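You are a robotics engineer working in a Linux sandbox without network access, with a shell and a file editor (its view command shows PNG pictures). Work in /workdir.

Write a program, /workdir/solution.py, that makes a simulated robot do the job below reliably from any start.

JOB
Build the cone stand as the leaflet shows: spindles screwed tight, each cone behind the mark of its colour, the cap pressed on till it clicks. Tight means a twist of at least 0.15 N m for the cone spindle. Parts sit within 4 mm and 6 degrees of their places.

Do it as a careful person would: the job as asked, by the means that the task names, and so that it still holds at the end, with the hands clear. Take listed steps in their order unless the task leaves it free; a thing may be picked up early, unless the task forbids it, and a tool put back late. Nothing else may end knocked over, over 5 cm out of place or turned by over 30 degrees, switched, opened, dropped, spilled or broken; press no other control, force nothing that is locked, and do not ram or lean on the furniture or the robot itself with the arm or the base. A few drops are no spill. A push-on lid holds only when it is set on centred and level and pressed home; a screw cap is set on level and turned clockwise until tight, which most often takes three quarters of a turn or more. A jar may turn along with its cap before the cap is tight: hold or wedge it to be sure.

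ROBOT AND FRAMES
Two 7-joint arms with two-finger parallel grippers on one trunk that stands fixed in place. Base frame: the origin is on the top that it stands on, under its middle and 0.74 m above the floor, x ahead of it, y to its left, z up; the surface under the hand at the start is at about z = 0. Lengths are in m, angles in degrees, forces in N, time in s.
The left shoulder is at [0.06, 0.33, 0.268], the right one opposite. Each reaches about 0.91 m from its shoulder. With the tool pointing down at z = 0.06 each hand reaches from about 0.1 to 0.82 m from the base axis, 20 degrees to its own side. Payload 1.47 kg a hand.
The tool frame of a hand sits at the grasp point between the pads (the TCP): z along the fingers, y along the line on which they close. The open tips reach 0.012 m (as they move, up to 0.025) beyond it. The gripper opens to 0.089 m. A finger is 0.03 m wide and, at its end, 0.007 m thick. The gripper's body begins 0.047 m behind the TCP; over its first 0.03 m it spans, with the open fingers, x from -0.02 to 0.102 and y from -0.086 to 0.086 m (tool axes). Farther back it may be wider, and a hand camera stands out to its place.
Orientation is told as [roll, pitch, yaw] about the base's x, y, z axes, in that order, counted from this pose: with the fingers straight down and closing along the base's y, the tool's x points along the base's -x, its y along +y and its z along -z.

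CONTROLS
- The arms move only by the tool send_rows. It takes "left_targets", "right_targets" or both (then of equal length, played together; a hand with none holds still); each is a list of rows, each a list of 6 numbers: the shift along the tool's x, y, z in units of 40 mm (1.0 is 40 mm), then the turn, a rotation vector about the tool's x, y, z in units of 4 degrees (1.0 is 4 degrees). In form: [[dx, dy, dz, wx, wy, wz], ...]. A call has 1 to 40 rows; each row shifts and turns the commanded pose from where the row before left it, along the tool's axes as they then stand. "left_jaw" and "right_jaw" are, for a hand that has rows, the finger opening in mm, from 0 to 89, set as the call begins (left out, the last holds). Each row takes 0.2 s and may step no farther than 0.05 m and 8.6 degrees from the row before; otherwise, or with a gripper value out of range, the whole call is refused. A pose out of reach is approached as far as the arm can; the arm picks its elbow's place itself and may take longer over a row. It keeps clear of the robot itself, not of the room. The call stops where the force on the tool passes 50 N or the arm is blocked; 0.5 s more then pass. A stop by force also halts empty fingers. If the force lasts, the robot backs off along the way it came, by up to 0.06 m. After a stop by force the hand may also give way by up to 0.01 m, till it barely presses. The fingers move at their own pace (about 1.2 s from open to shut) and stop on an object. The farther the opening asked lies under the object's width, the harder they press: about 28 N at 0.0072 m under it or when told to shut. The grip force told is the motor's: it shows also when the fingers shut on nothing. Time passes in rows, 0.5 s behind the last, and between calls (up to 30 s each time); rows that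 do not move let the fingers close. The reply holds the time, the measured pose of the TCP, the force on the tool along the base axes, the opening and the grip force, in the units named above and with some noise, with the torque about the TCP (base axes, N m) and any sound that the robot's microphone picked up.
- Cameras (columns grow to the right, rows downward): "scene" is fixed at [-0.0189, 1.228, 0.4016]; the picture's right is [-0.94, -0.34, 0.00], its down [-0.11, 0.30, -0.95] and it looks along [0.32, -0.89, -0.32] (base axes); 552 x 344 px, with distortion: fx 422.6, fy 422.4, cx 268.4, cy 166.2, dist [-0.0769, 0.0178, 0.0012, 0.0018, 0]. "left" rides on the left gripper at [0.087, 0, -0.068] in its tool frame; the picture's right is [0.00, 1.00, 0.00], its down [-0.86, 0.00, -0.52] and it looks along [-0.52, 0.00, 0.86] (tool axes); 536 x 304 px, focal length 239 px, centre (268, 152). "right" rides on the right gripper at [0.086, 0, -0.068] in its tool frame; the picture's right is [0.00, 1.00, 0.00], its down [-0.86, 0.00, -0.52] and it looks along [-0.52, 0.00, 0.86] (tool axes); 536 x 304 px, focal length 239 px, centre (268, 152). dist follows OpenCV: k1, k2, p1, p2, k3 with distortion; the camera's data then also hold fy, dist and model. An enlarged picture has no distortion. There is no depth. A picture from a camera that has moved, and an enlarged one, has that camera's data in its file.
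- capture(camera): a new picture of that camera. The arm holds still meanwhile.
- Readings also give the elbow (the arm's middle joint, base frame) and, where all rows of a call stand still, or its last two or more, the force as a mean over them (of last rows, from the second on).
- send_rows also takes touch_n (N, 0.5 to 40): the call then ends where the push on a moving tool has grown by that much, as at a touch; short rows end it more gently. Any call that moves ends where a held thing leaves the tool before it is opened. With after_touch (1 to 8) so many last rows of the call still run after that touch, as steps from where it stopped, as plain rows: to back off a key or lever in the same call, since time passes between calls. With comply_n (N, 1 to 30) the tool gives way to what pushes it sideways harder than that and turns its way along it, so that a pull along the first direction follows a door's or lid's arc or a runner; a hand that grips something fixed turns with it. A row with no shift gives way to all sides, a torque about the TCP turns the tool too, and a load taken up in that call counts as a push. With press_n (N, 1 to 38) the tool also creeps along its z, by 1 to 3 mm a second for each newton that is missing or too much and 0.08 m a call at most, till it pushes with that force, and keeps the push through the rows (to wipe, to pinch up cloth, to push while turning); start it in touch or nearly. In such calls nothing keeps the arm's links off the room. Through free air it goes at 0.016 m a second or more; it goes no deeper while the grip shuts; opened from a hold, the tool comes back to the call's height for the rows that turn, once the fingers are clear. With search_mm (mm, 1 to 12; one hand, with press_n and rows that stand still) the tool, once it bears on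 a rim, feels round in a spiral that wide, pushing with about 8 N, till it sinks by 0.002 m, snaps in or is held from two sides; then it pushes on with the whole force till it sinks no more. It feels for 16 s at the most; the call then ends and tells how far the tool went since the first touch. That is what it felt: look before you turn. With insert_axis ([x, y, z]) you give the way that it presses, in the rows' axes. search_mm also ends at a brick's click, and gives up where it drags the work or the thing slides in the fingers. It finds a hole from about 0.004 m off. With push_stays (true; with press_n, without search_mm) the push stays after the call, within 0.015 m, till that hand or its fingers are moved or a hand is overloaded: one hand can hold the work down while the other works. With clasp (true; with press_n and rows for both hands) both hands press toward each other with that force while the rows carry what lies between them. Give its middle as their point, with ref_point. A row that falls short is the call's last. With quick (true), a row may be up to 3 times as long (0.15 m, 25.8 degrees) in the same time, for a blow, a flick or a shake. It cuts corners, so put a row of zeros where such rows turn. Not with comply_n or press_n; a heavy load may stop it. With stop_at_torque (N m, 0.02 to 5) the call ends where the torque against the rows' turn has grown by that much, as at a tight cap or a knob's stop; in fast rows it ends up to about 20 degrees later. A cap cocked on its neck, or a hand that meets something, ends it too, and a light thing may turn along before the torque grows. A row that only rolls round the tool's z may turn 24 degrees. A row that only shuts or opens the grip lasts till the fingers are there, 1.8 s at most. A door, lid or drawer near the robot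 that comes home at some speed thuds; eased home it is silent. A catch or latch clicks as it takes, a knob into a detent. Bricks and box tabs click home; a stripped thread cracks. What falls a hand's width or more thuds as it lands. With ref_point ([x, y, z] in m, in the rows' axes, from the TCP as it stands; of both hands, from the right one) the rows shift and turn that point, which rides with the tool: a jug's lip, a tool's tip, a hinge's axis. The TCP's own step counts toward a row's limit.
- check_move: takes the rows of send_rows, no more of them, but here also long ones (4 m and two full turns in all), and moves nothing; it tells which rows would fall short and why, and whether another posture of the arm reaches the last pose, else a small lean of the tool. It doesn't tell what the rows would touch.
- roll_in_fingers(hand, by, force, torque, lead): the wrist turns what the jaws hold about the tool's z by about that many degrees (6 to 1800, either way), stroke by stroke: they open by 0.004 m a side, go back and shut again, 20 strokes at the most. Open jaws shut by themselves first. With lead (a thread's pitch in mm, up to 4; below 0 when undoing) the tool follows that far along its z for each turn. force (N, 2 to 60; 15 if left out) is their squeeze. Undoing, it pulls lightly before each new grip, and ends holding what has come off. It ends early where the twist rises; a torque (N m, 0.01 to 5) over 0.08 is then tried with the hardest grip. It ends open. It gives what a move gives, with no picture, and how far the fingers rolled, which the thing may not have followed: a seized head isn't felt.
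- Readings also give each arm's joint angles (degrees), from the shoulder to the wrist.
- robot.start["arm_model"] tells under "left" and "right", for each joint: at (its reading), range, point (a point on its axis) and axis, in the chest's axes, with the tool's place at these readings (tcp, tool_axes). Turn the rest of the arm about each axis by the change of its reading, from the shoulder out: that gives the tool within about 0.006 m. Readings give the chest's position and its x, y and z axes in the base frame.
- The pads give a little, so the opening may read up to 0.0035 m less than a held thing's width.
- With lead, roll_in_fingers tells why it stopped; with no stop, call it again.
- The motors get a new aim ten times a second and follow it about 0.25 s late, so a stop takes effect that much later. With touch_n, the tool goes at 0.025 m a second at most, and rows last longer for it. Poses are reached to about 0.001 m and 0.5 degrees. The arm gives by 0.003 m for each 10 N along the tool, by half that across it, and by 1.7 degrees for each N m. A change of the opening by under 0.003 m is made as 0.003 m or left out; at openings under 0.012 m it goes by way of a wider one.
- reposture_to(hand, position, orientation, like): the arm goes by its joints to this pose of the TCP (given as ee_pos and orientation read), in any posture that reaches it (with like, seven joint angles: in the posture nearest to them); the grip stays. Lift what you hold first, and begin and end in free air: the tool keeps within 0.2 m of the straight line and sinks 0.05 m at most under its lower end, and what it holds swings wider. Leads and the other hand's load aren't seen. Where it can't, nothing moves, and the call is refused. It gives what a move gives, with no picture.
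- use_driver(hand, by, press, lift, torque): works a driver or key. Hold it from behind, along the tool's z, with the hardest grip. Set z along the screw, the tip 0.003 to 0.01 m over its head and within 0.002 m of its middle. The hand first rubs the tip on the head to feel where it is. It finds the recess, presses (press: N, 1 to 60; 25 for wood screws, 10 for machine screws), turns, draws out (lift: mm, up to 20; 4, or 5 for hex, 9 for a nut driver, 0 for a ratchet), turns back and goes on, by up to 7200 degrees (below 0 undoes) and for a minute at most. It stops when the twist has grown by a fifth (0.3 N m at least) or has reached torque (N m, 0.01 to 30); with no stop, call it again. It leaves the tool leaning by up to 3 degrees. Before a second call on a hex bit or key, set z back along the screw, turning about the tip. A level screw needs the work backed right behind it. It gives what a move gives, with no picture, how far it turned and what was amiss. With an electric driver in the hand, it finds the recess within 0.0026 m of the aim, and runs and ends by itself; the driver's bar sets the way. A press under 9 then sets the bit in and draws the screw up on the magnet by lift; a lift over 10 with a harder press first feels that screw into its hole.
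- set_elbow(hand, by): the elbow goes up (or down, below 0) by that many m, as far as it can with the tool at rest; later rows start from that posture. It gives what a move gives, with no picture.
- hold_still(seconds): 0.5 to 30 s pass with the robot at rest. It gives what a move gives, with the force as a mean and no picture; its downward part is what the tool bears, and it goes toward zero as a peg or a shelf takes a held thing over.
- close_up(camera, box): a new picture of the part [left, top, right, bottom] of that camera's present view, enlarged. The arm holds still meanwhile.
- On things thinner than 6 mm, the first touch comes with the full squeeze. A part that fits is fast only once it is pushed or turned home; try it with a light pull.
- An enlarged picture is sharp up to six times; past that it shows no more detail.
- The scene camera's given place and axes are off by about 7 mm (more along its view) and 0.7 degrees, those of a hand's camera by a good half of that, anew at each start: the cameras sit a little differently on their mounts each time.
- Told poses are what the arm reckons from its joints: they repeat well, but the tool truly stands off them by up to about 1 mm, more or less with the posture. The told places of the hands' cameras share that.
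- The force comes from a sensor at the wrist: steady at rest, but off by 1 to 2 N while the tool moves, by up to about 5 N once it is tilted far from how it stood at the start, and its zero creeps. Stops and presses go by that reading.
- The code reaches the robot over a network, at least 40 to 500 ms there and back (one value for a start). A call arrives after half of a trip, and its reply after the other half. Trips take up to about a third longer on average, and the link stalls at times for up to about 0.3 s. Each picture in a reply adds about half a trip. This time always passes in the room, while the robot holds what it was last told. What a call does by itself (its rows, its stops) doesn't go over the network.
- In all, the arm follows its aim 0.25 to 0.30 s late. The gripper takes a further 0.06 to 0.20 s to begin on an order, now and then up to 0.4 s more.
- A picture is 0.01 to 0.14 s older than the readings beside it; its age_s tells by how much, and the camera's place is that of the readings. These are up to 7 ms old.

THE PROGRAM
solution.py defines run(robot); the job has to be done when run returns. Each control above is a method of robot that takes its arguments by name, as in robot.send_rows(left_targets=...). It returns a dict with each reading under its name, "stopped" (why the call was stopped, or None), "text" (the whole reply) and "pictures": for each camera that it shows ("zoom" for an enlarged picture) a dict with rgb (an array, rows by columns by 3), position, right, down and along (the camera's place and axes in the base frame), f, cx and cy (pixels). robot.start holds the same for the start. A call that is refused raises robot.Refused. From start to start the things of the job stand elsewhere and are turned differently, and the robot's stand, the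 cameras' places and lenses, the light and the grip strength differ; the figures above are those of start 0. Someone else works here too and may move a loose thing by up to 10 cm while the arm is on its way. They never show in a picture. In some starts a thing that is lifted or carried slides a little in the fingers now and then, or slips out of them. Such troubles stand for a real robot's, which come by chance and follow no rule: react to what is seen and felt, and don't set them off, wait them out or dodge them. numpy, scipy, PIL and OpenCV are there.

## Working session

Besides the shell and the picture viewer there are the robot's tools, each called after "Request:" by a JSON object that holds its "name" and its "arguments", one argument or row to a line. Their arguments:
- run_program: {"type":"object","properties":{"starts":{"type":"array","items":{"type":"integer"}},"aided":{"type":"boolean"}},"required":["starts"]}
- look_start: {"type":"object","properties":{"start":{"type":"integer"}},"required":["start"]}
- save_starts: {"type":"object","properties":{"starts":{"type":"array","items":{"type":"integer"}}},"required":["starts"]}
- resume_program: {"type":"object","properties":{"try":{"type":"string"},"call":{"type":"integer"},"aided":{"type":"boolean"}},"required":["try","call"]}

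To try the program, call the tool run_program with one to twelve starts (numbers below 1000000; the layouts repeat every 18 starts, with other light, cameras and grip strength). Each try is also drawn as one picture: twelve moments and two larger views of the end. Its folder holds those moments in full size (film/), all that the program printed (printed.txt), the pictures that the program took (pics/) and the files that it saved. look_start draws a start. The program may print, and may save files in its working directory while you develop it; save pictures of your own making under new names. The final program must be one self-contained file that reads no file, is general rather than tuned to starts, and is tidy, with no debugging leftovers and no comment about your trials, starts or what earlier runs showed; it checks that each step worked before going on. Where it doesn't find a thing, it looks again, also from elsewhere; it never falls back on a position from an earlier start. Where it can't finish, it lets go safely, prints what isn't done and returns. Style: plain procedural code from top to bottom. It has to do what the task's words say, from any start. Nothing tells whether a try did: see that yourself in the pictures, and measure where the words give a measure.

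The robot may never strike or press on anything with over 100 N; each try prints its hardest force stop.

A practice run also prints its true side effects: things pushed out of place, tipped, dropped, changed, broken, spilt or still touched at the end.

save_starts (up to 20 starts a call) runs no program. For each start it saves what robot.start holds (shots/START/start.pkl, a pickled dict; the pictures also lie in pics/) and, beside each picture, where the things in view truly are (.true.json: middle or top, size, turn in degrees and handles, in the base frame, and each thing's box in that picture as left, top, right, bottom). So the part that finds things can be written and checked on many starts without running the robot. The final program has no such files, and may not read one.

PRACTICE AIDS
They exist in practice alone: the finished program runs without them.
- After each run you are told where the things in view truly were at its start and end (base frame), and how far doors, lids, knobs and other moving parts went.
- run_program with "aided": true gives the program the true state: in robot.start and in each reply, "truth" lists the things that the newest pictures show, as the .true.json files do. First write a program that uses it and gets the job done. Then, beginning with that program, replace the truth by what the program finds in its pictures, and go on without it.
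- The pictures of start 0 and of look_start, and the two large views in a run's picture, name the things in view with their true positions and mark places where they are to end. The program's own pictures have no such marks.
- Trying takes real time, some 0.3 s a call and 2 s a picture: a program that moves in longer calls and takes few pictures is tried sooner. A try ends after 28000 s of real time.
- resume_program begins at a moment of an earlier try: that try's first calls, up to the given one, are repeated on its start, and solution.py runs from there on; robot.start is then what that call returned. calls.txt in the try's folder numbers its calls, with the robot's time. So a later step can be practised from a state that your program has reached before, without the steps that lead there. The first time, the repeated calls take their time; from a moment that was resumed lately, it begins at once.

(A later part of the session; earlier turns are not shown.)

```bash
cd /workdir && ls src dev tmp | head -100 && wc -l src/*.py && awk 'length>120' src/*.py | wc -l && cat dev/build.sh && cat tmp/dry.py | head -80
```

```text
dev:
build.sh
drop.py
e1.py
e2.py
e3.py
e_drop.py
e_knurl.py
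e_rec.py
e_ref.py
ed.py
fit0.py
lib0.py
lib1.py
off.py
r1.py
r2.py
truthworld.py
wrap.py
x1.py
x2.py

src:
10_shapes.py
20_arm.py
30_move.py
40_vision.py
50_find.py
55_look.py
57_fallen.py
60_plan.py
70_handle.py
80_job.py

tmp:
a.png
b.png
b1.py
c1.py
d1.py
d1.txt
d2.py
d2.txt
d3.py
d4.py
d5.py
d6.py
dh.py
dh2.py
dl.py
dry.py
dryA.txt
dryB.txt
e1.py
e2.py
e40.py
end028.png
endm.py
fit_72_1.pkl
fit_72_2.pkl
fit_72_3.pkl
fit_72_4.pkl
fit_72_5.pkl
fit_72_6.pkl
fit_72_7.pkl
fit_72_8.pkl
fit_72_9.pkl
fit_73_1.pkl
fit_73_2.pkl
fit_73_3.pkl
fit_73_4.pkl
fit_74_1.pkl
fit_74_2.pkl
fit_74_3.pkl
fit_74_4.pkl
fit_74_5.pkl
fit_74_6.pkl
fit_74_7.pkl
fit_75_1.pkl
fit_75_2.pkl
fit_75_3.pkl
fit_75_4.pkl
fit_75_5.pkl
fit_75_6.pkl
fit_75_7.pkl
fit_75_8.pkl
fit_76_1.pkl
fit_76_2.pkl
fit_76_3.pkl
fit_76_4.pkl
fit_76_5.pkl
fit_77_1.pkl
fit_77_2.pkl
fit_77_3.pkl
fit_78_1.pkl
fit_78_2.pkl
fit_78_3.pkl
fit_78_4.pkl
fit_78_5.pkl
fit_78_6.pkl
   212 src/10_shapes.py
   245 src/20_arm.py
   176 src/30_move.py
   222 src/40_vision.py
   147 src/50_find.py
   213 src/55_look.py
   197 src/57_fallen.py
   293 src/60_plan.py
   162 src/70_handle.py
   512 src/80_job.py
  2379 total
0
#!/bin/bash
# usage: build.sh final | build.sh dev [extra files...]   (RESUME=path for a resumed run)
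cd /workdir
if [ "$1" = final ]; then cat src/*.py > solution.py
else shift; { cat src/*.py; echo "RESUME = '$RESUME'"; cat "$@" /dev/null; cat dev/wrap.py; cat dev/post.py 2>/dev/null; } > solution.py; fi
python3 -c "import ast;ast.parse(open('/workdir/solution.py').read())" && wc -l solution.py
# kinematic dry run without vision:  dry.py "[layouts]" [seed]
__name__='x'
exec(open('/workdir/tmp/t3.py').read().split('def pick(t,p)')[0])
class Fake:
    class Refused(Exception): pass
    def put(s,h,pose,q):
        r=dict(state.reading);r[h+'_ee_pos']=pose[:3,3].tolist();r[h+'_orientation']=Rotation.from_matrix((pose@DOWN)[:3,:3]).as_euler('xyz',degrees=True).tolist();r[h+'_joint angles']=list(q);r['stopped']=None;r['text']='heard: snap';return r
    def send_rows(s,**k):
        h='left' if 'left_targets' in k else 'right';pose=state.aims[h];q=joints(h)
        for row in k[h+'_targets']:
            pose=pose@shift(*np.array(row[:3])*.04)@turn(*np.array(row[3:])*4)
        q2=posture(h,pose,q)
        if q2 is None: print('      unreachable',mm(pose[:3,3]));pose=tcp(h);q2=q
        r=s.put(h,pose,q2)
        if h+'_jaw' in k: r[h+'_finger_gap']=k[h+'_jaw']/1000 or getattr(s,'width',0)
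        return r
    def reposture_to(s,hand,position,orientation,like):
        pose=shift(*position);pose[:3,:3]=Rotation.from_euler('xyz',orientation,degrees=True).as_matrix()
        way=np.linspace(joints(hand),like,40);c=path_clearance(hand,way,forward(hand,way)[1])
        if c<.028: print('      narrow',mm(c),mm(position))
        return s.put(hand,pose@DOWN,like)
    def check_move(s,**k): return dict(text='every row is in reach')
    def hold_still(s,**k): return state.reading
take=lambda *a,**k:None
notice_changes=lambda v:False
look_at=lambda *a:None
measure_load=lambda h:True
measure_carrier=lambda *a:None
def settle_in(thing,side):
    thing.pose,thing.carrier,thing.side,thing.lost=place_of(thing.kind,side),carrier_of(thing.kind),side,False;return True
def pull_tight(h,s): s.twist=.25 if s.twist>.1 and lean(tcp(h)@DOWN)>5 else .18
_reach_for=reach_for
def reach_for(t,p):
    if p.tilt: print('   knurl tilt',p.tilt,'cost',round(p.cost,1),mm(p.grasp[:3,3]),p.angles.round())
    _reach_for(t,p)
_roll=roll
def roll(*a,**k): _roll(*a,**k);return True
_sweep=sweep
def sweep(*a):
    r=_sweep(*a)
    if abs(r)<80: print('      sweep',r)
    return r
def inspect():
    for pose in itertools.islice(overlooks(state.main, middle(state.base)), 3): travel(state.main,pose)
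_pick=pick
def pick(t,p):
    state.robot.width=p.width
    if p.cost>3.5 or lean(t.pose)>30: print('   pick',t.kind,'tilt',p.tilt,'cost',round(p.cost,1),p.angles.round())
    _pick(t,p)
_set_down=set_down
def set_down(h,p): print('   detour',state.loads[h].thing.kind,round(lean(p.goal)),mm(p.goal[:2,3]),round(p.cost,1));_set_down(h,p)
def find_again(t): t.lost=False
_shove=shove
def shove(t,p): print('   shove',t.kind,'cost',round(p.cost,1),mm(p.start[:3,3]),mm(p.end[:3,3]),'lean',round(lean(p.start@DOWN)),p.angles.round());_shove(t,p)
_print=print
def print(*a,**k):
    if 'tight at' not in str(a[0]): _print(*a,**k)
def setup(s):
    st=pickle.load(open(f'/workdir/shots/{s}/start.pkl','rb'));f=Fake();f.start=st;begin(f);world(s)
    for h in HANDS: rise(h)
    idle=other(state.main);travel(idle, home(idle, bearing(idle, tcp(idle)[:3, 3]), 0.2));park(idle)
    if norm(middle(state.base) - state.arms[idle].shoulder) < 0.65: turn_further(idle)
    state.bulges = [SimpleNamespace(pose=shift(*arm_balls(idle, joints(idle))[0, :2]), pieces=BULGE)]
def shuffle(rng):
    for t in state.things:
        if t.kind in GRIPS and not t.kind.endswith('pole') and rng.random()<.3:
            for _ in range(50):
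                a=rng.uniform(0,6.3);old=t.pose;t.pose=shift(*rng.uniform(.04,.1)*np.array([np.cos(a),np.sin(a)]))@old
                pts=apply(t.pose,corners(t))
                if clearance(np.c_[pts,np.zeros(len(pts))],surroundings(t)[1])>.02: break
                t.pose=old
for s in eval(sys.argv[1]):
    t0=time.time();setup(s);print('layout',s,'idle at',mm(tcp(other(state.main))[:3,3]))
    if len(sys.argv)>2: shuffle(np.random.default_rng(int(sys.argv[2])+s*100))
    survey=lambda:None
    begin0,begin=begin,lambda r:None
    run(None);begin=begin0
    print('   end',mm(tcp(state.main)[:3,3]),'time',round(time.time()-t0),flush=True)
```

```bash
cd /workdir && diff -r tmp/src_run028 src | head -250
```

```text
diff -r tmp/src_run028/30_move.py src/30_move.py
115a116,117
>         if end is None or np.abs(end - angles)[[2, 4]].max() > 90:
>             continue
119c121
<             stops = None if end is None else stages(hand, begin, end, height, swerve)
---
>             stops = stages(hand, begin, end, height, swerve)
diff -r tmp/src_run028/55_look.py src/55_look.py
125,126c125,126
<     """Turns a parked arm on, if there is room, so that the housing at its shoulder points away from the work."""
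<     way = np.linspace(joints(hand), np.r_[-130, joints(hand)[1:]], 30)
---
>     """If there is room, straightens a parked arm and turns the housing at its shoulder away from the work."""
>     way = np.linspace(joints(hand), [-130, -6, 0, 30, 0, 141, 0], 30)
diff -r tmp/src_run028/60_plan.py src/60_plan.py
59a60,65
> def may_swing(hand, found, things):
>     """Tells whether all is clear wherever the elbow goes. A tightly folded arm swings it aside by itself."""
>     swung = found[(np.abs(found[:, [2, 4]]).max(1) < 90) & (found[:, 1] < 0)][::3]
>     return not len(swung) or clearance(arm_balls(hand, swung), things) > 0.005
> 
> 
74a81,82
>         if found[k, 3] > 170 and not may_swing(hand, found, things):
>             return None
diff -r tmp/src_run028/80_job.py src/80_job.py
55a56,63
> def fitting_cost(thing, pose, side):
>     """How hard it would be to bring the thing to its place from this pose."""
>     before, thing.pose = thing.pose, pose
>     plan = plan_fitting(thing, pickups(thing), side)
>     thing.pose = before
>     return plan.cost if plan else np.inf
> 
> 
61c69,70
<     if all(cost > 5 for cost, *_ in plans):
---
>     straight = min((cost for cost, *_ in plans), default=np.inf)
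>     if straight > 5:
63c72,73
<                   for plan in [plan_detour(thing, choices, thing.pose)] if plan]
---
>                   for plan in [plan_detour(thing, choices, thing.pose)]
>                   if plan and fitting_cost(thing, plan.goal, side) + 2 <= straight]
173c183
<     for _ in range(8):
---
>     for stops in range(8):
174a185,186
>         if stops == 2:
>             measure_load(hand)
461c473
<     """Looks over the stand. A part that is not seen in its place counts as not done."""
---
>     """Looks over the stand. A part that is not seen in its place, also on a closer look, counts as not done."""
467,468c479,480
<             supports = [sighting.support for sighting in sightings if sighting.share > 0.3]
<             if supports and max(supports) < 0.3:
---
>             supports = [sighting.support for sighting in sightings if sighting.share > 0.3 and sighting.shown >= 20]
>             if supports and max(supports) < 0.3 and not settle_in(part, part.side):
484c496
<             if not persist(12, do_step, *open_steps()[0]):
---
>             if not persist(16, do_step, *open_steps()[0]):
```

```bash
cd /workdir && (python tmp/dry.py "[0,1,2,3,4,5,6,7,8]" > tmp/dryA.txt 2>&1 &) ; (python tmp/dry.py "[17,10,9,11,12,13,14,15,16]" > tmp/dryB.txt 2>&1 &) ; cat src/10_shapes.py src/20_arm.py
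```

```text
"""Builds the cone stand in the leaflet's order.

Every thing is a pose and a few convex pieces. The same pieces are laid over the hand cameras'
pictures to measure where the thing is, and are used to keep the hands clear of it.
Poses are 4 x 4 matrices in the base frame, in metres; angles are in degrees.
"""
import functools
import itertools
from types import SimpleNamespace

import cv2
import numpy as np
from numpy.linalg import inv, norm
from scipy import ndimage
from scipy.spatial import ConvexHull
from scipy.spatial.transform import Rotation

HANDS = ("left", "right")
state = SimpleNamespace()


class Failed(Exception):
    """A step cannot be done."""


def attempt(action, *arguments):
    """Does the action, and tells whether that worked."""
    try:
        action(*arguments)
    except Failed as trouble:
        print("Trouble: %s." % trouble)
        return False
    return True


# ---------------------------------------------------------------- poses

DOWN = np.diag([-1.0, 1.0, -1.0, 1.0])


def shift(x=0.0, y=0.0, z=0.0):
    pose = np.eye(4)
    pose[:3, 3] = x, y, z
    return pose


def turn(x=0.0, y=0.0, z=0.0):
    pose = np.eye(4)
    pose[:3, :3] = Rotation.from_rotvec([x, y, z], degrees=True).as_matrix()
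    return pose


def apply(pose, points):
    return np.asarray(points) @ pose[:3, :3].T + pose[:3, 3]


def rotation_vector(pose):
    return Rotation.from_matrix(pose[:3, :3]).as_rotvec(degrees=True)


def heading(vector):
    return np.degrees(np.arctan2(vector[1], vector[0]))


def wrapped(angle):
    return (angle + 180) % 360 - 180


def lean(pose):
    """How far the pose's z axis is from upright."""
    return np.degrees(np.arccos(np.clip(pose[2, 2], -1, 1)))


def apart(a, b):
    return norm(a[:3, 3] - b[:3, 3])


def is_like(a, b, distance, angle):
    return apart(a, b) < distance and norm(rotation_vector(inv(a) @ b)) < angle


def raised(pose, by):
    return shift(z=by) @ pose


def level(pose):
    """The frame at the pose's origin with the base's axes."""
    return shift(*pose[:3, 3])


# ---------------------------------------------------------------- shapes (in mm)

# A tone is the mix of red, green and blue in which a piece is brighter than what lies round it,
# and then the weight given to an edge of any other colour.
LIGHT, DARK = (0.34, 0.33, 0.33, 0.3), (-0.34, -0.33, -0.33, 0)
WARM, BLUE = (1.0, 0.0, -1.0, 0), (-0.8, 0.0, 0.8, 0)
RED, YELLOW, GREEN = (1.0, -0.7, -0.3, 0), (0.5, 0.5, -1.0, 0), (-1.0, 0.7, 0.3, 0)
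CREAM, PAINT, CHROME = (1.0, 0.3, -0.9, 0), (1.0, 0.3, -0.9, 0.3), (0, 0, 0, 0.4)


def block(length, width, bottom, top, x=0, y=0):
    return np.array([[x + a * length / 2, y + b * width / 2, z]
                     for a in (-1, 1) for b in (-1, 1) for z in {bottom, top}], float)


def lathe(*profile, x=0, y=0):
    angles = np.linspace(0, 2 * np.pi, 36, endpoint=False)
    return np.array([[x + r * np.cos(a), y + r * np.sin(a), z] for r, z in profile for a in angles])


def piece(points, tone=None, solid=True, opaque=True):
    """A convex piece. Its outline is looked for if it has a tone. If solid it blocks, if opaque it hides."""
    points = np.asarray(points, float) / 1000
    planes = np.unique(ConvexHull(points).equations.round(7), axis=0) if opaque else None
    return SimpleNamespace(points=points, tone=tone, planes=planes, solid=solid, opaque=opaque)


def face(points, tone):
    return piece(points, tone, solid=False, opaque=False)


def cone_shape(tone):
    return [piece(lathe((45.7, 0), (45.7, 5), (30, 26)), GREEN),
            piece(lathe((26, 26), (26, 136), (23.7, 153), (13.8, 165)), tone),
            piece(lathe((13.4, 165), (13.4, 172)), GREEN)]


def on_leaflet(left, right, bottom, top, back=0):
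    """A rectangle on the leaflet's leaning sheet."""
    return apply(shift(y=back - 96.5) @ turn(x=-27), [[x, 0, z] for x in (left, right) for z in (bottom, top)])


STUD_X, MARK_X, MARK_Y, SLAB_TOP, STUD_TOP, SOCKET_TOP = 85, 32, -55, 18, 42, 52
SHAPES = {
    "base": [piece(block(300, 136, 0, SLAB_TOP)),
             face(block(24, 16, SLAB_TOP, SLAB_TOP, -MARK_X, MARK_Y), WARM),
             face(block(24, 16, SLAB_TOP, SLAB_TOP, MARK_X, MARK_Y), WARM),
             piece(block(28, 28, SLAB_TOP, SOCKET_TOP), PAINT),
             face(block(28, 28, SOCKET_TOP, SOCKET_TOP), LIGHT),
             piece(lathe((4, SLAB_TOP), (4, STUD_TOP - 1), (3, STUD_TOP), x=-STUD_X), CHROME),
             piece(lathe((4, SLAB_TOP), (4, STUD_TOP - 1), (3, STUD_TOP), x=STUD_X), CHROME)],
    "leaflet": [piece(np.vstack([on_leaflet(-210, 210, 0, 297), block(420, 193, 0, 0)])),
                face(on_leaflet(25, 175, 12, 82, -0.5), DARK)],
    "backdrop": [piece(block(3000, 200, 0, 1000, y=210))],
    "finished stand": [piece(block(24, 24, 0, 304)), piece(block(190, 24, 280, 296))]
                      + [piece(lathe(*profile, x=x)) for x in (-STUD_X, STUD_X)
                         for profile in (((58, 18), (58, 28), (26, 46)), ((26, 46), (26, 192)))],
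    "rack": [piece(block(150, 60, 0, 12), WARM),
             piece(block(44, 44, 12, 33, -45)),
             piece(block(44, 44, 12, 33, 45))],
    "dish": [piece(lathe((52, 0), (54, 3))),
             piece(lathe((52, 0), (57.7, 9)), CREAM, solid=False),
             piece(lathe((12, 3), (12, 14))),
             face(lathe((4.5, 0)), DARK),
             face(lathe((4.5, 14)), DARK)],
    "spindle": [piece(lathe((12, 0), (12, 20)), BLUE),
                piece(lathe((11, 20), (7.6, 85.5), (2.8, 95)), BLUE)],
    "red cone": cone_shape(RED),
    "yellow cone": cone_shape(YELLOW),
    "lower pole": [piece(block(16, 16, 0, 150), PAINT),
                   face(block(15.2, 15.2, 0, 0), CHROME),
                   face(block(15.2, 15.2, 150, 150), CHROME)],
    "upper pole": [piece(block(23.6, 23.6, 0, 32), CHROME),
                   piece(block(16, 16, 32, 140), PAINT),
                   face(block(15.2, 15.2, 140, 140), CHROME),
                   piece(block(9.4, 9.4, 140, 163.4), CHROME),
                   face(block(8.2, 8.2, 164, 164), CHROME)],
    "bar": [piece(block(24, 24, 0, 16), CREAM),
            face(block(10.6, 10.6, 16, 16), DARK),
            piece(block(64, 11.6, 0.3, 15.7, -44), CREAM),
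            piece(block(64, 11.6, 0.3, 15.7, 44), CREAM),
            piece(lathe((9.5, 0), (9.5, 16), x=-85), RED),
            piece(lathe((9.5, 0), (9.5, 16), x=85), RED)],
    "cap": [piece(lathe((12.25, 0), (12.25, 14.6), (11.4, 16.7), (9.2, 18)), DARK)],
}
# The attitudes in which each loose part can rest on the table.
RESTS = {"dish": [turn(), turn(y=180)], "spindle": [turn(), turn(y=93.8)],
         "red cone": [turn(), turn(y=98.6)], "yellow cone": [turn(), turn(y=98.6)],
         "lower pole": [turn(), turn(y=90)], "upper pole": [turn(), turn(y=92)],
         "bar": [turn(), turn(x=90), turn(x=-90), turn(x=180)], "cap": [turn(), turn(y=98), turn(y=180)]}


def new_thing(kind, pose):
    """A loose thing. Once it is built in it has a carrier and a side, and is done when it is also fast."""
    return SimpleNamespace(kind=kind, pose=pose, pieces=SHAPES[kind], carrier=None, side=None, done=False,
                           lost=False, detours=0, twist=0)


def corners(thing):
    return np.vstack([p.points for p in thing.pieces])


def middle(thing):
    points = corners(thing)
    return apply(thing.pose, (points.min(0) + points.max(0)) / 2)


def top(thing):
    return apply(thing.pose, corners(thing))[:, 2].max()


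def on_table(kind, attitude):
    """The pose in this attitude with the thing's middle over the origin and its lowest point on the table."""
    thing = new_thing(kind, attitude)
    return shift(*-middle(thing)[:2], -apply(attitude, corners(thing))[:, 2].min()) @ attitude


def placed_planes(planes, pose):
    normals = planes[:, :3] @ pose[:3, :3].T
    return np.c_[normals, planes[:, 3] - normals @ pose[:3, 3]]


# ---------------------------------------------------------------- the arms' build

def act(control, **arguments):
    try:
        reply = getattr(state.robot, control)(**arguments)
    except state.robot.Refused as refusal:
        raise Failed("the robot refused: %s" % refusal) from refusal
    if "left_ee_pos" in reply:
        state.reading = reply
    return reply


def tcp(hand):
    pose = shift(*state.reading[hand + "_ee_pos"])
    pose[:3, :3] = Rotation.from_euler("xyz", state.reading[hand + "_orientation"], degrees=True).as_matrix()
    return pose @ DOWN


def joints(hand):
    return np.array(state.reading[hand + "_joint angles"], float)


def gap(hand):
    return state.reading[hand + "_finger_gap"]


def force(hand):
    return np.array(state.reading[hand + "_contact_force"], float)


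def other(hand):
    return HANDS[1 - HANDS.index(hand)]


def straight_arm(model, chest):
    """The arm's joint points, axes and tool with all joints at zero."""
    points, axes = np.array(model["point"]) + chest, np.array(model["axis"], float)
    tool = shift(*(np.array(model["tcp"]) + chest))
    tool[:3, :3] = np.array(model["tool_axes"]).T
    for j, angle in enumerate(model["at"]):
        back = shift(*points[j]) @ turn(*(-angle * axes[j] / norm(axes[j]))) @ shift(*-points[j])
        points[j + 1:] = apply(back, points[j + 1:])
        axes[j + 1:] = axes[j + 1:] @ back[:3, :3].T
        tool = back @ tool
    return SimpleNamespace(points=points, signs=axes.round().sum(1), tip=tool[:3, 3], tool=tool[:3, :3].round(),
                           limits=np.array(model["range"], float), shoulder=points[1],
                           column=SimpleNamespace(pose=shift(*points[1, :2]), pieces=COLUMN))


def about(axis, angles):
    """Rotation matrices about x, y or z (0, 1, 2), one for each angle in radians."""
    i, j = (axis + 1) % 3, (axis + 2) % 3
    matrices = np.tile(np.eye(3), (len(angles), 1, 1))
    matrices[:, i, i] = matrices[:, j, j] = np.cos(angles)
    matrices[:, j, i], matrices[:, i, j] = np.sin(angles), -np.sin(angles)
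    return matrices


def forward(hand, postures):
    """The joint points and the tool's pose for each row of joint angles."""
    arm = state.arms[hand]
    angles = np.radians(np.atleast_2d(postures) * arm.signs)
    rotation, points = np.eye(3), [np.tile(arm.points[0], (len(angles), 1))]
    for j, link in enumerate(np.diff(np.vstack([arm.points, arm.tip]), axis=0)):
        rotation = rotation @ about(1 if j % 2 else 2, angles[:, j])
        points.append(points[-1] + rotation @ link)
    poses = np.tile(np.eye(4), (len(angles), 1, 1))
    poses[:, :3, :3], poses[:, :3, 3] = rotation @ arm.tool, points[-1]
    return np.stack(points, 1), poses


def postures(hand, pose):
    """All joint angles that reach the pose, with the last joint taken in small steps."""
    arm = state.arms[hand]
    points, flange = arm.points, pose[:3, :3] @ arm.tool.T
    q7 = np.radians(np.arange(-168, 168.1, 1.5))
    frame6 = flange @ about(2, -q7)
    reach = pose[:3, 3] - flange @ (arm.tip - points[6]) - frame6 @ (points[6] - points[5]) - points[0]
    upper, fore = points[3] - points[0], points[5] - points[3]
    length = norm(reach, axis=1)
    bend = (length ** 2 - upper @ upper - fore @ fore) / (2 * norm(upper) * norm(fore))
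    q4 = np.arccos(np.clip(bend, -1, 1)) + np.arctan2(upper[0], upper[2]) - np.arctan2(fore[0], fore[2])
    elbow = about(1, q4)
    line0 = upper + elbow @ fore
    line0 /= norm(line0, axis=1, keepdims=True)
    side0 = np.cross([0, 1, 0], line0)
    line = reach / length[:, None]
    along = (frame6[:, :, 1] * line).sum(1)
    across = frame6[:, :, 1] - along[:, None] * line
    cosine = -(elbow[:, :, 2] * line0).sum(1) * along / (
        (elbow[:, :, 2] * side0).sum(1) * norm(across, axis=1) + 1e-12)
    across /= norm(across, axis=1, keepdims=True) + 1e-12
    exists = (np.abs(bend) < 1) & (np.abs(cosine) < 1)
    found = []
    for swivel in (1, -1):
        sine = swivel * np.sqrt(np.clip(1 - cosine ** 2, 0, 1))
        side = cosine[:, None] * across + sine[:, None] * np.cross(line, across)
        frame3 = (np.stack([line, side, np.cross(line, side)], 2)
                  @ np.stack([line0, side0, np.cross(line0, side0)], 1))
        wrist = (frame3 @ elbow).transpose(0, 2, 1) @ frame6
        q5, q6 = np.arctan2(-wrist[:, 0, 1], wrist[:, 1, 1]), np.arctan2(-wrist[:, 2, 0], wrist[:, 2, 2])
        for sign in (1, -1):
            q1 = np.arctan2(sign * frame3[:, 1, 2], sign * frame3[:, 0, 2])
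            q2 = sign * np.arccos(np.clip(frame3[:, 2, 2], -1, 1))
            q3 = np.arctan2(sign * frame3[:, 2, 1], -sign * frame3[:, 2, 0])
            found.append(np.stack([q1, q2, q3, q4, q5, q6, q7], 1)[exists])
    found = np.degrees(np.vstack(found)) * arm.signs
    return found[((found > arm.limits[:, 0] + 3) & (found < arm.limits[:, 1] - 3)).all(1)]


def awkwardness(angles):
    """Zero with the elbow up and every joint well within its range."""
    q1, q2, q3, q4, q5, q6, q7 = np.moveaxis(angles, -1, 0)
    return ((np.abs(q3) + np.abs(q5)) / 60 + np.maximum(q4 - 172, 0) / 4 + np.maximum(15 - q4, 0) / 10
            + np.maximum(np.abs(q7) - 120, 0) / 30 + np.maximum(np.abs(q1) - 140, 0) / 20
            + np.maximum(np.abs(q2) - 95, 0) / 10 + np.maximum(np.abs(q6 - 70) - 55, 0) / 25)


def posture(hand, pose, near=None):
    """The least awkward joint angles for the pose, or those close to `near`; None if out of reach."""
    found = postures(hand, pose)
    if not len(found):
        return None
    cost = awkwardness(found)
    if near is not None:
        cost = cost + norm(found - near, axis=1) / 20
    return found[cost.argmin()]


# ---------------------------------------------------------------- clearance

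def finger_tip(opening):
    """How far the fingertips reach beyond the TCP."""
    return np.sqrt(0.055 ** 2 - (opening / 2 - 0.0089) ** 2) - 0.030


def balls(xs, ys, zs, radius):
    return np.array([[x, y, z, radius] for x in xs for y in ys for z in zs], float) / 1000


HAND_BODY = np.vstack([
    balls([4], [-26, 0, 26], [-72, -98, -125], 29), balls([0], [0], [-150, -190, -230], 48),
    balls([-44], [-6, 6], [-91, -107], 17), balls([90], [0], [-82], 20),
    balls([42], [0], [-116], 12), balls([58], [0], [-105], 11), balls([73], [0], [-94], 11)])


@functools.lru_cache
def hand_balls(opening):
    """The hand as balls (x, y, z, radius) in the tool frame."""
    half, tip = opening * 500, finger_tip(opening) * 1000
    knuckle = np.interp(half, [0, 16, 44.5], [51, 66, 86]), np.interp(half, [0, 16, 44.5], [-38, -45, -67])
    finger = [balls([-11.5, -4, 4, 11.5], [half + 3.5], tip - np.array([3.5, 11, 19, 27, 35]), 3.6),
              balls([0], [half + 6], tip - np.array([16, 28]), 8)]
    for part in np.linspace(0, 1, 4):
        y, z = (1 - part) * np.array([half + 12, tip - 45]) + part * (np.array(knuckle) - [11, 4])
        finger.append(balls([-6, 6], [y], [z], 12))
    finger = np.vstack(finger)
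    return np.vstack([finger, finger * [1, -1, 1, 1], HAND_BODY])


def moved_balls(poses, local):
    poses = np.reshape(poses, (-1, 4, 4))
    centres = local[:, :3] @ poses[:, :3, :3].transpose(0, 2, 1) + poses[:, None, :3, 3]
    return np.c_[centres.reshape(-1, 3), np.tile(local[:, 3], len(poses))]


def body_balls(thing, pose, radius=0.0):
    points = apply(pose, corners(thing)[::3])
    return np.c_[points, np.full(len(points), radius)]


def unit(vectors):
    return vectors / norm(vectors, axis=-1, keepdims=True)


def arm_balls(hand, angles):
    """Balls along the upper arm and the forearm with their housings, for each row of joint angles."""
    shoulder, elbow, wrist, flange, tip = np.moveaxis(forward(hand, angles)[0][:, [1, 3, 5, 6, 7]], 1, 0)
    upper, fore = elbow - shoulder, wrist - elbow
    side = 1 if hand == "left" else -1
    by_shoulder = -0.072 * side * about(2, np.radians(np.atleast_2d(angles)[:, 0] * state.arms[hand].signs[0]))[:, :, 1]
    by_elbow = 0.072 * side * unit(np.cross(upper, fore))
    by_wrist = 0.04 * side * unit(np.cross(flange - wrist, tip - flange))
    centres = ([shoulder + by_shoulder + part * upper for part in (0, 0.2, 0.4)]
               + [shoulder + part * upper for part in (0.2, 0.4, 0.6, 0.8, 1)]
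               + [elbow + by_elbow + part * fore for part in (0, 0.2, 0.4)]
               + [elbow + part * fore for part in (0.4, 0.6, 0.8, 1)]
               + [elbow + by_wrist + part * fore for part in (0.7, 0.85, 1)])
    return np.c_[np.vstack(centres), np.full(len(upper) * len(centres), 0.053)]


def robot_balls(hand):
    return np.vstack([moved_balls(tcp(hand), hand_balls(gap(hand))), arm_balls(hand, joints(hand))])


COLUMN = [piece(lathe((64, 0), (64, 12))), piece(lathe((50, 0), (50, 200))),
          piece(lathe((50, 170), (68, 230), (68, 300), (50, 330)))]
BULGE = [piece(lathe((35, 200), (68, 235), (68, 450)))]
MAST = SimpleNamespace(pose=np.eye(4), pieces=[piece(lathe((48, 0), (48, 120))),
                                               piece(lathe((40, 0), (40, 700), x=-20))])
TABLE = SimpleNamespace(pose=np.eye(4), pieces=[piece(block(4000, 4000, -500, 0))])


def fixtures():
    return [arm.column for arm in state.arms.values()] + [MAST] + state.bulges


def solids(things, quality="solid"):
    """For each piece that is solid, or opaque: its planes, and the two corners of the box round it."""
    found = []
    for thing in things:
        for part in thing.pieces:
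            if getattr(part, quality):
                points = apply(thing.pose, part.points)
                found.append((placed_planes(part.planes, thing.pose), points.min(0), points.max(0)))
    return found


def clearance(spheres, obstacles, enough=0.05):
    """The least distance between the balls and the obstacles, told up to `enough`."""
    least, centres, radii = enough, spheres[:, :3], spheres[:, 3]
    low, high = centres - radii[:, None] - enough, centres + radii[:, None] + enough
    for planes, bottom, ceiling in obstacles:
        near = ((high > bottom) & (low < ceiling)).all(1)
        if near.any():
            beyond = (centres[near] @ planes[:, :3].T + planes[:, 3]).max(1)
            boxed = norm(np.maximum(0, np.maximum(bottom - centres[near], centres[near] - ceiling)), axis=1)
            least = min(least, (np.maximum(beyond, np.where(boxed > 0, boxed, -1)) - radii[near]).min())
    return least


def ball_clearance(first, second):
    return (norm(first[:, None, :3] - second[:, :3], axis=2) - first[:, None, 3] - second[:, 3]).min()


def line_of(start, end, step=0.012):
    """Poses from start to end, on a straight line and with an even turn."""
    twist = rotation_vector(inv(start) @ end)
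    count = int(max(1, np.ceil(apart(start, end) / step), np.ceil(norm(twist) / 8)))
    parts, poses = np.linspace(0, 1, count + 1)[:, None], np.tile(start, (count + 1, 1, 1))
    poses[:, :3, :3] = start[:3, :3] @ Rotation.from_rotvec(twist * parts, degrees=True).as_matrix()
    poses[:, :3, 3] += (end - start)[:3, 3] * parts
    return list(poses)
```

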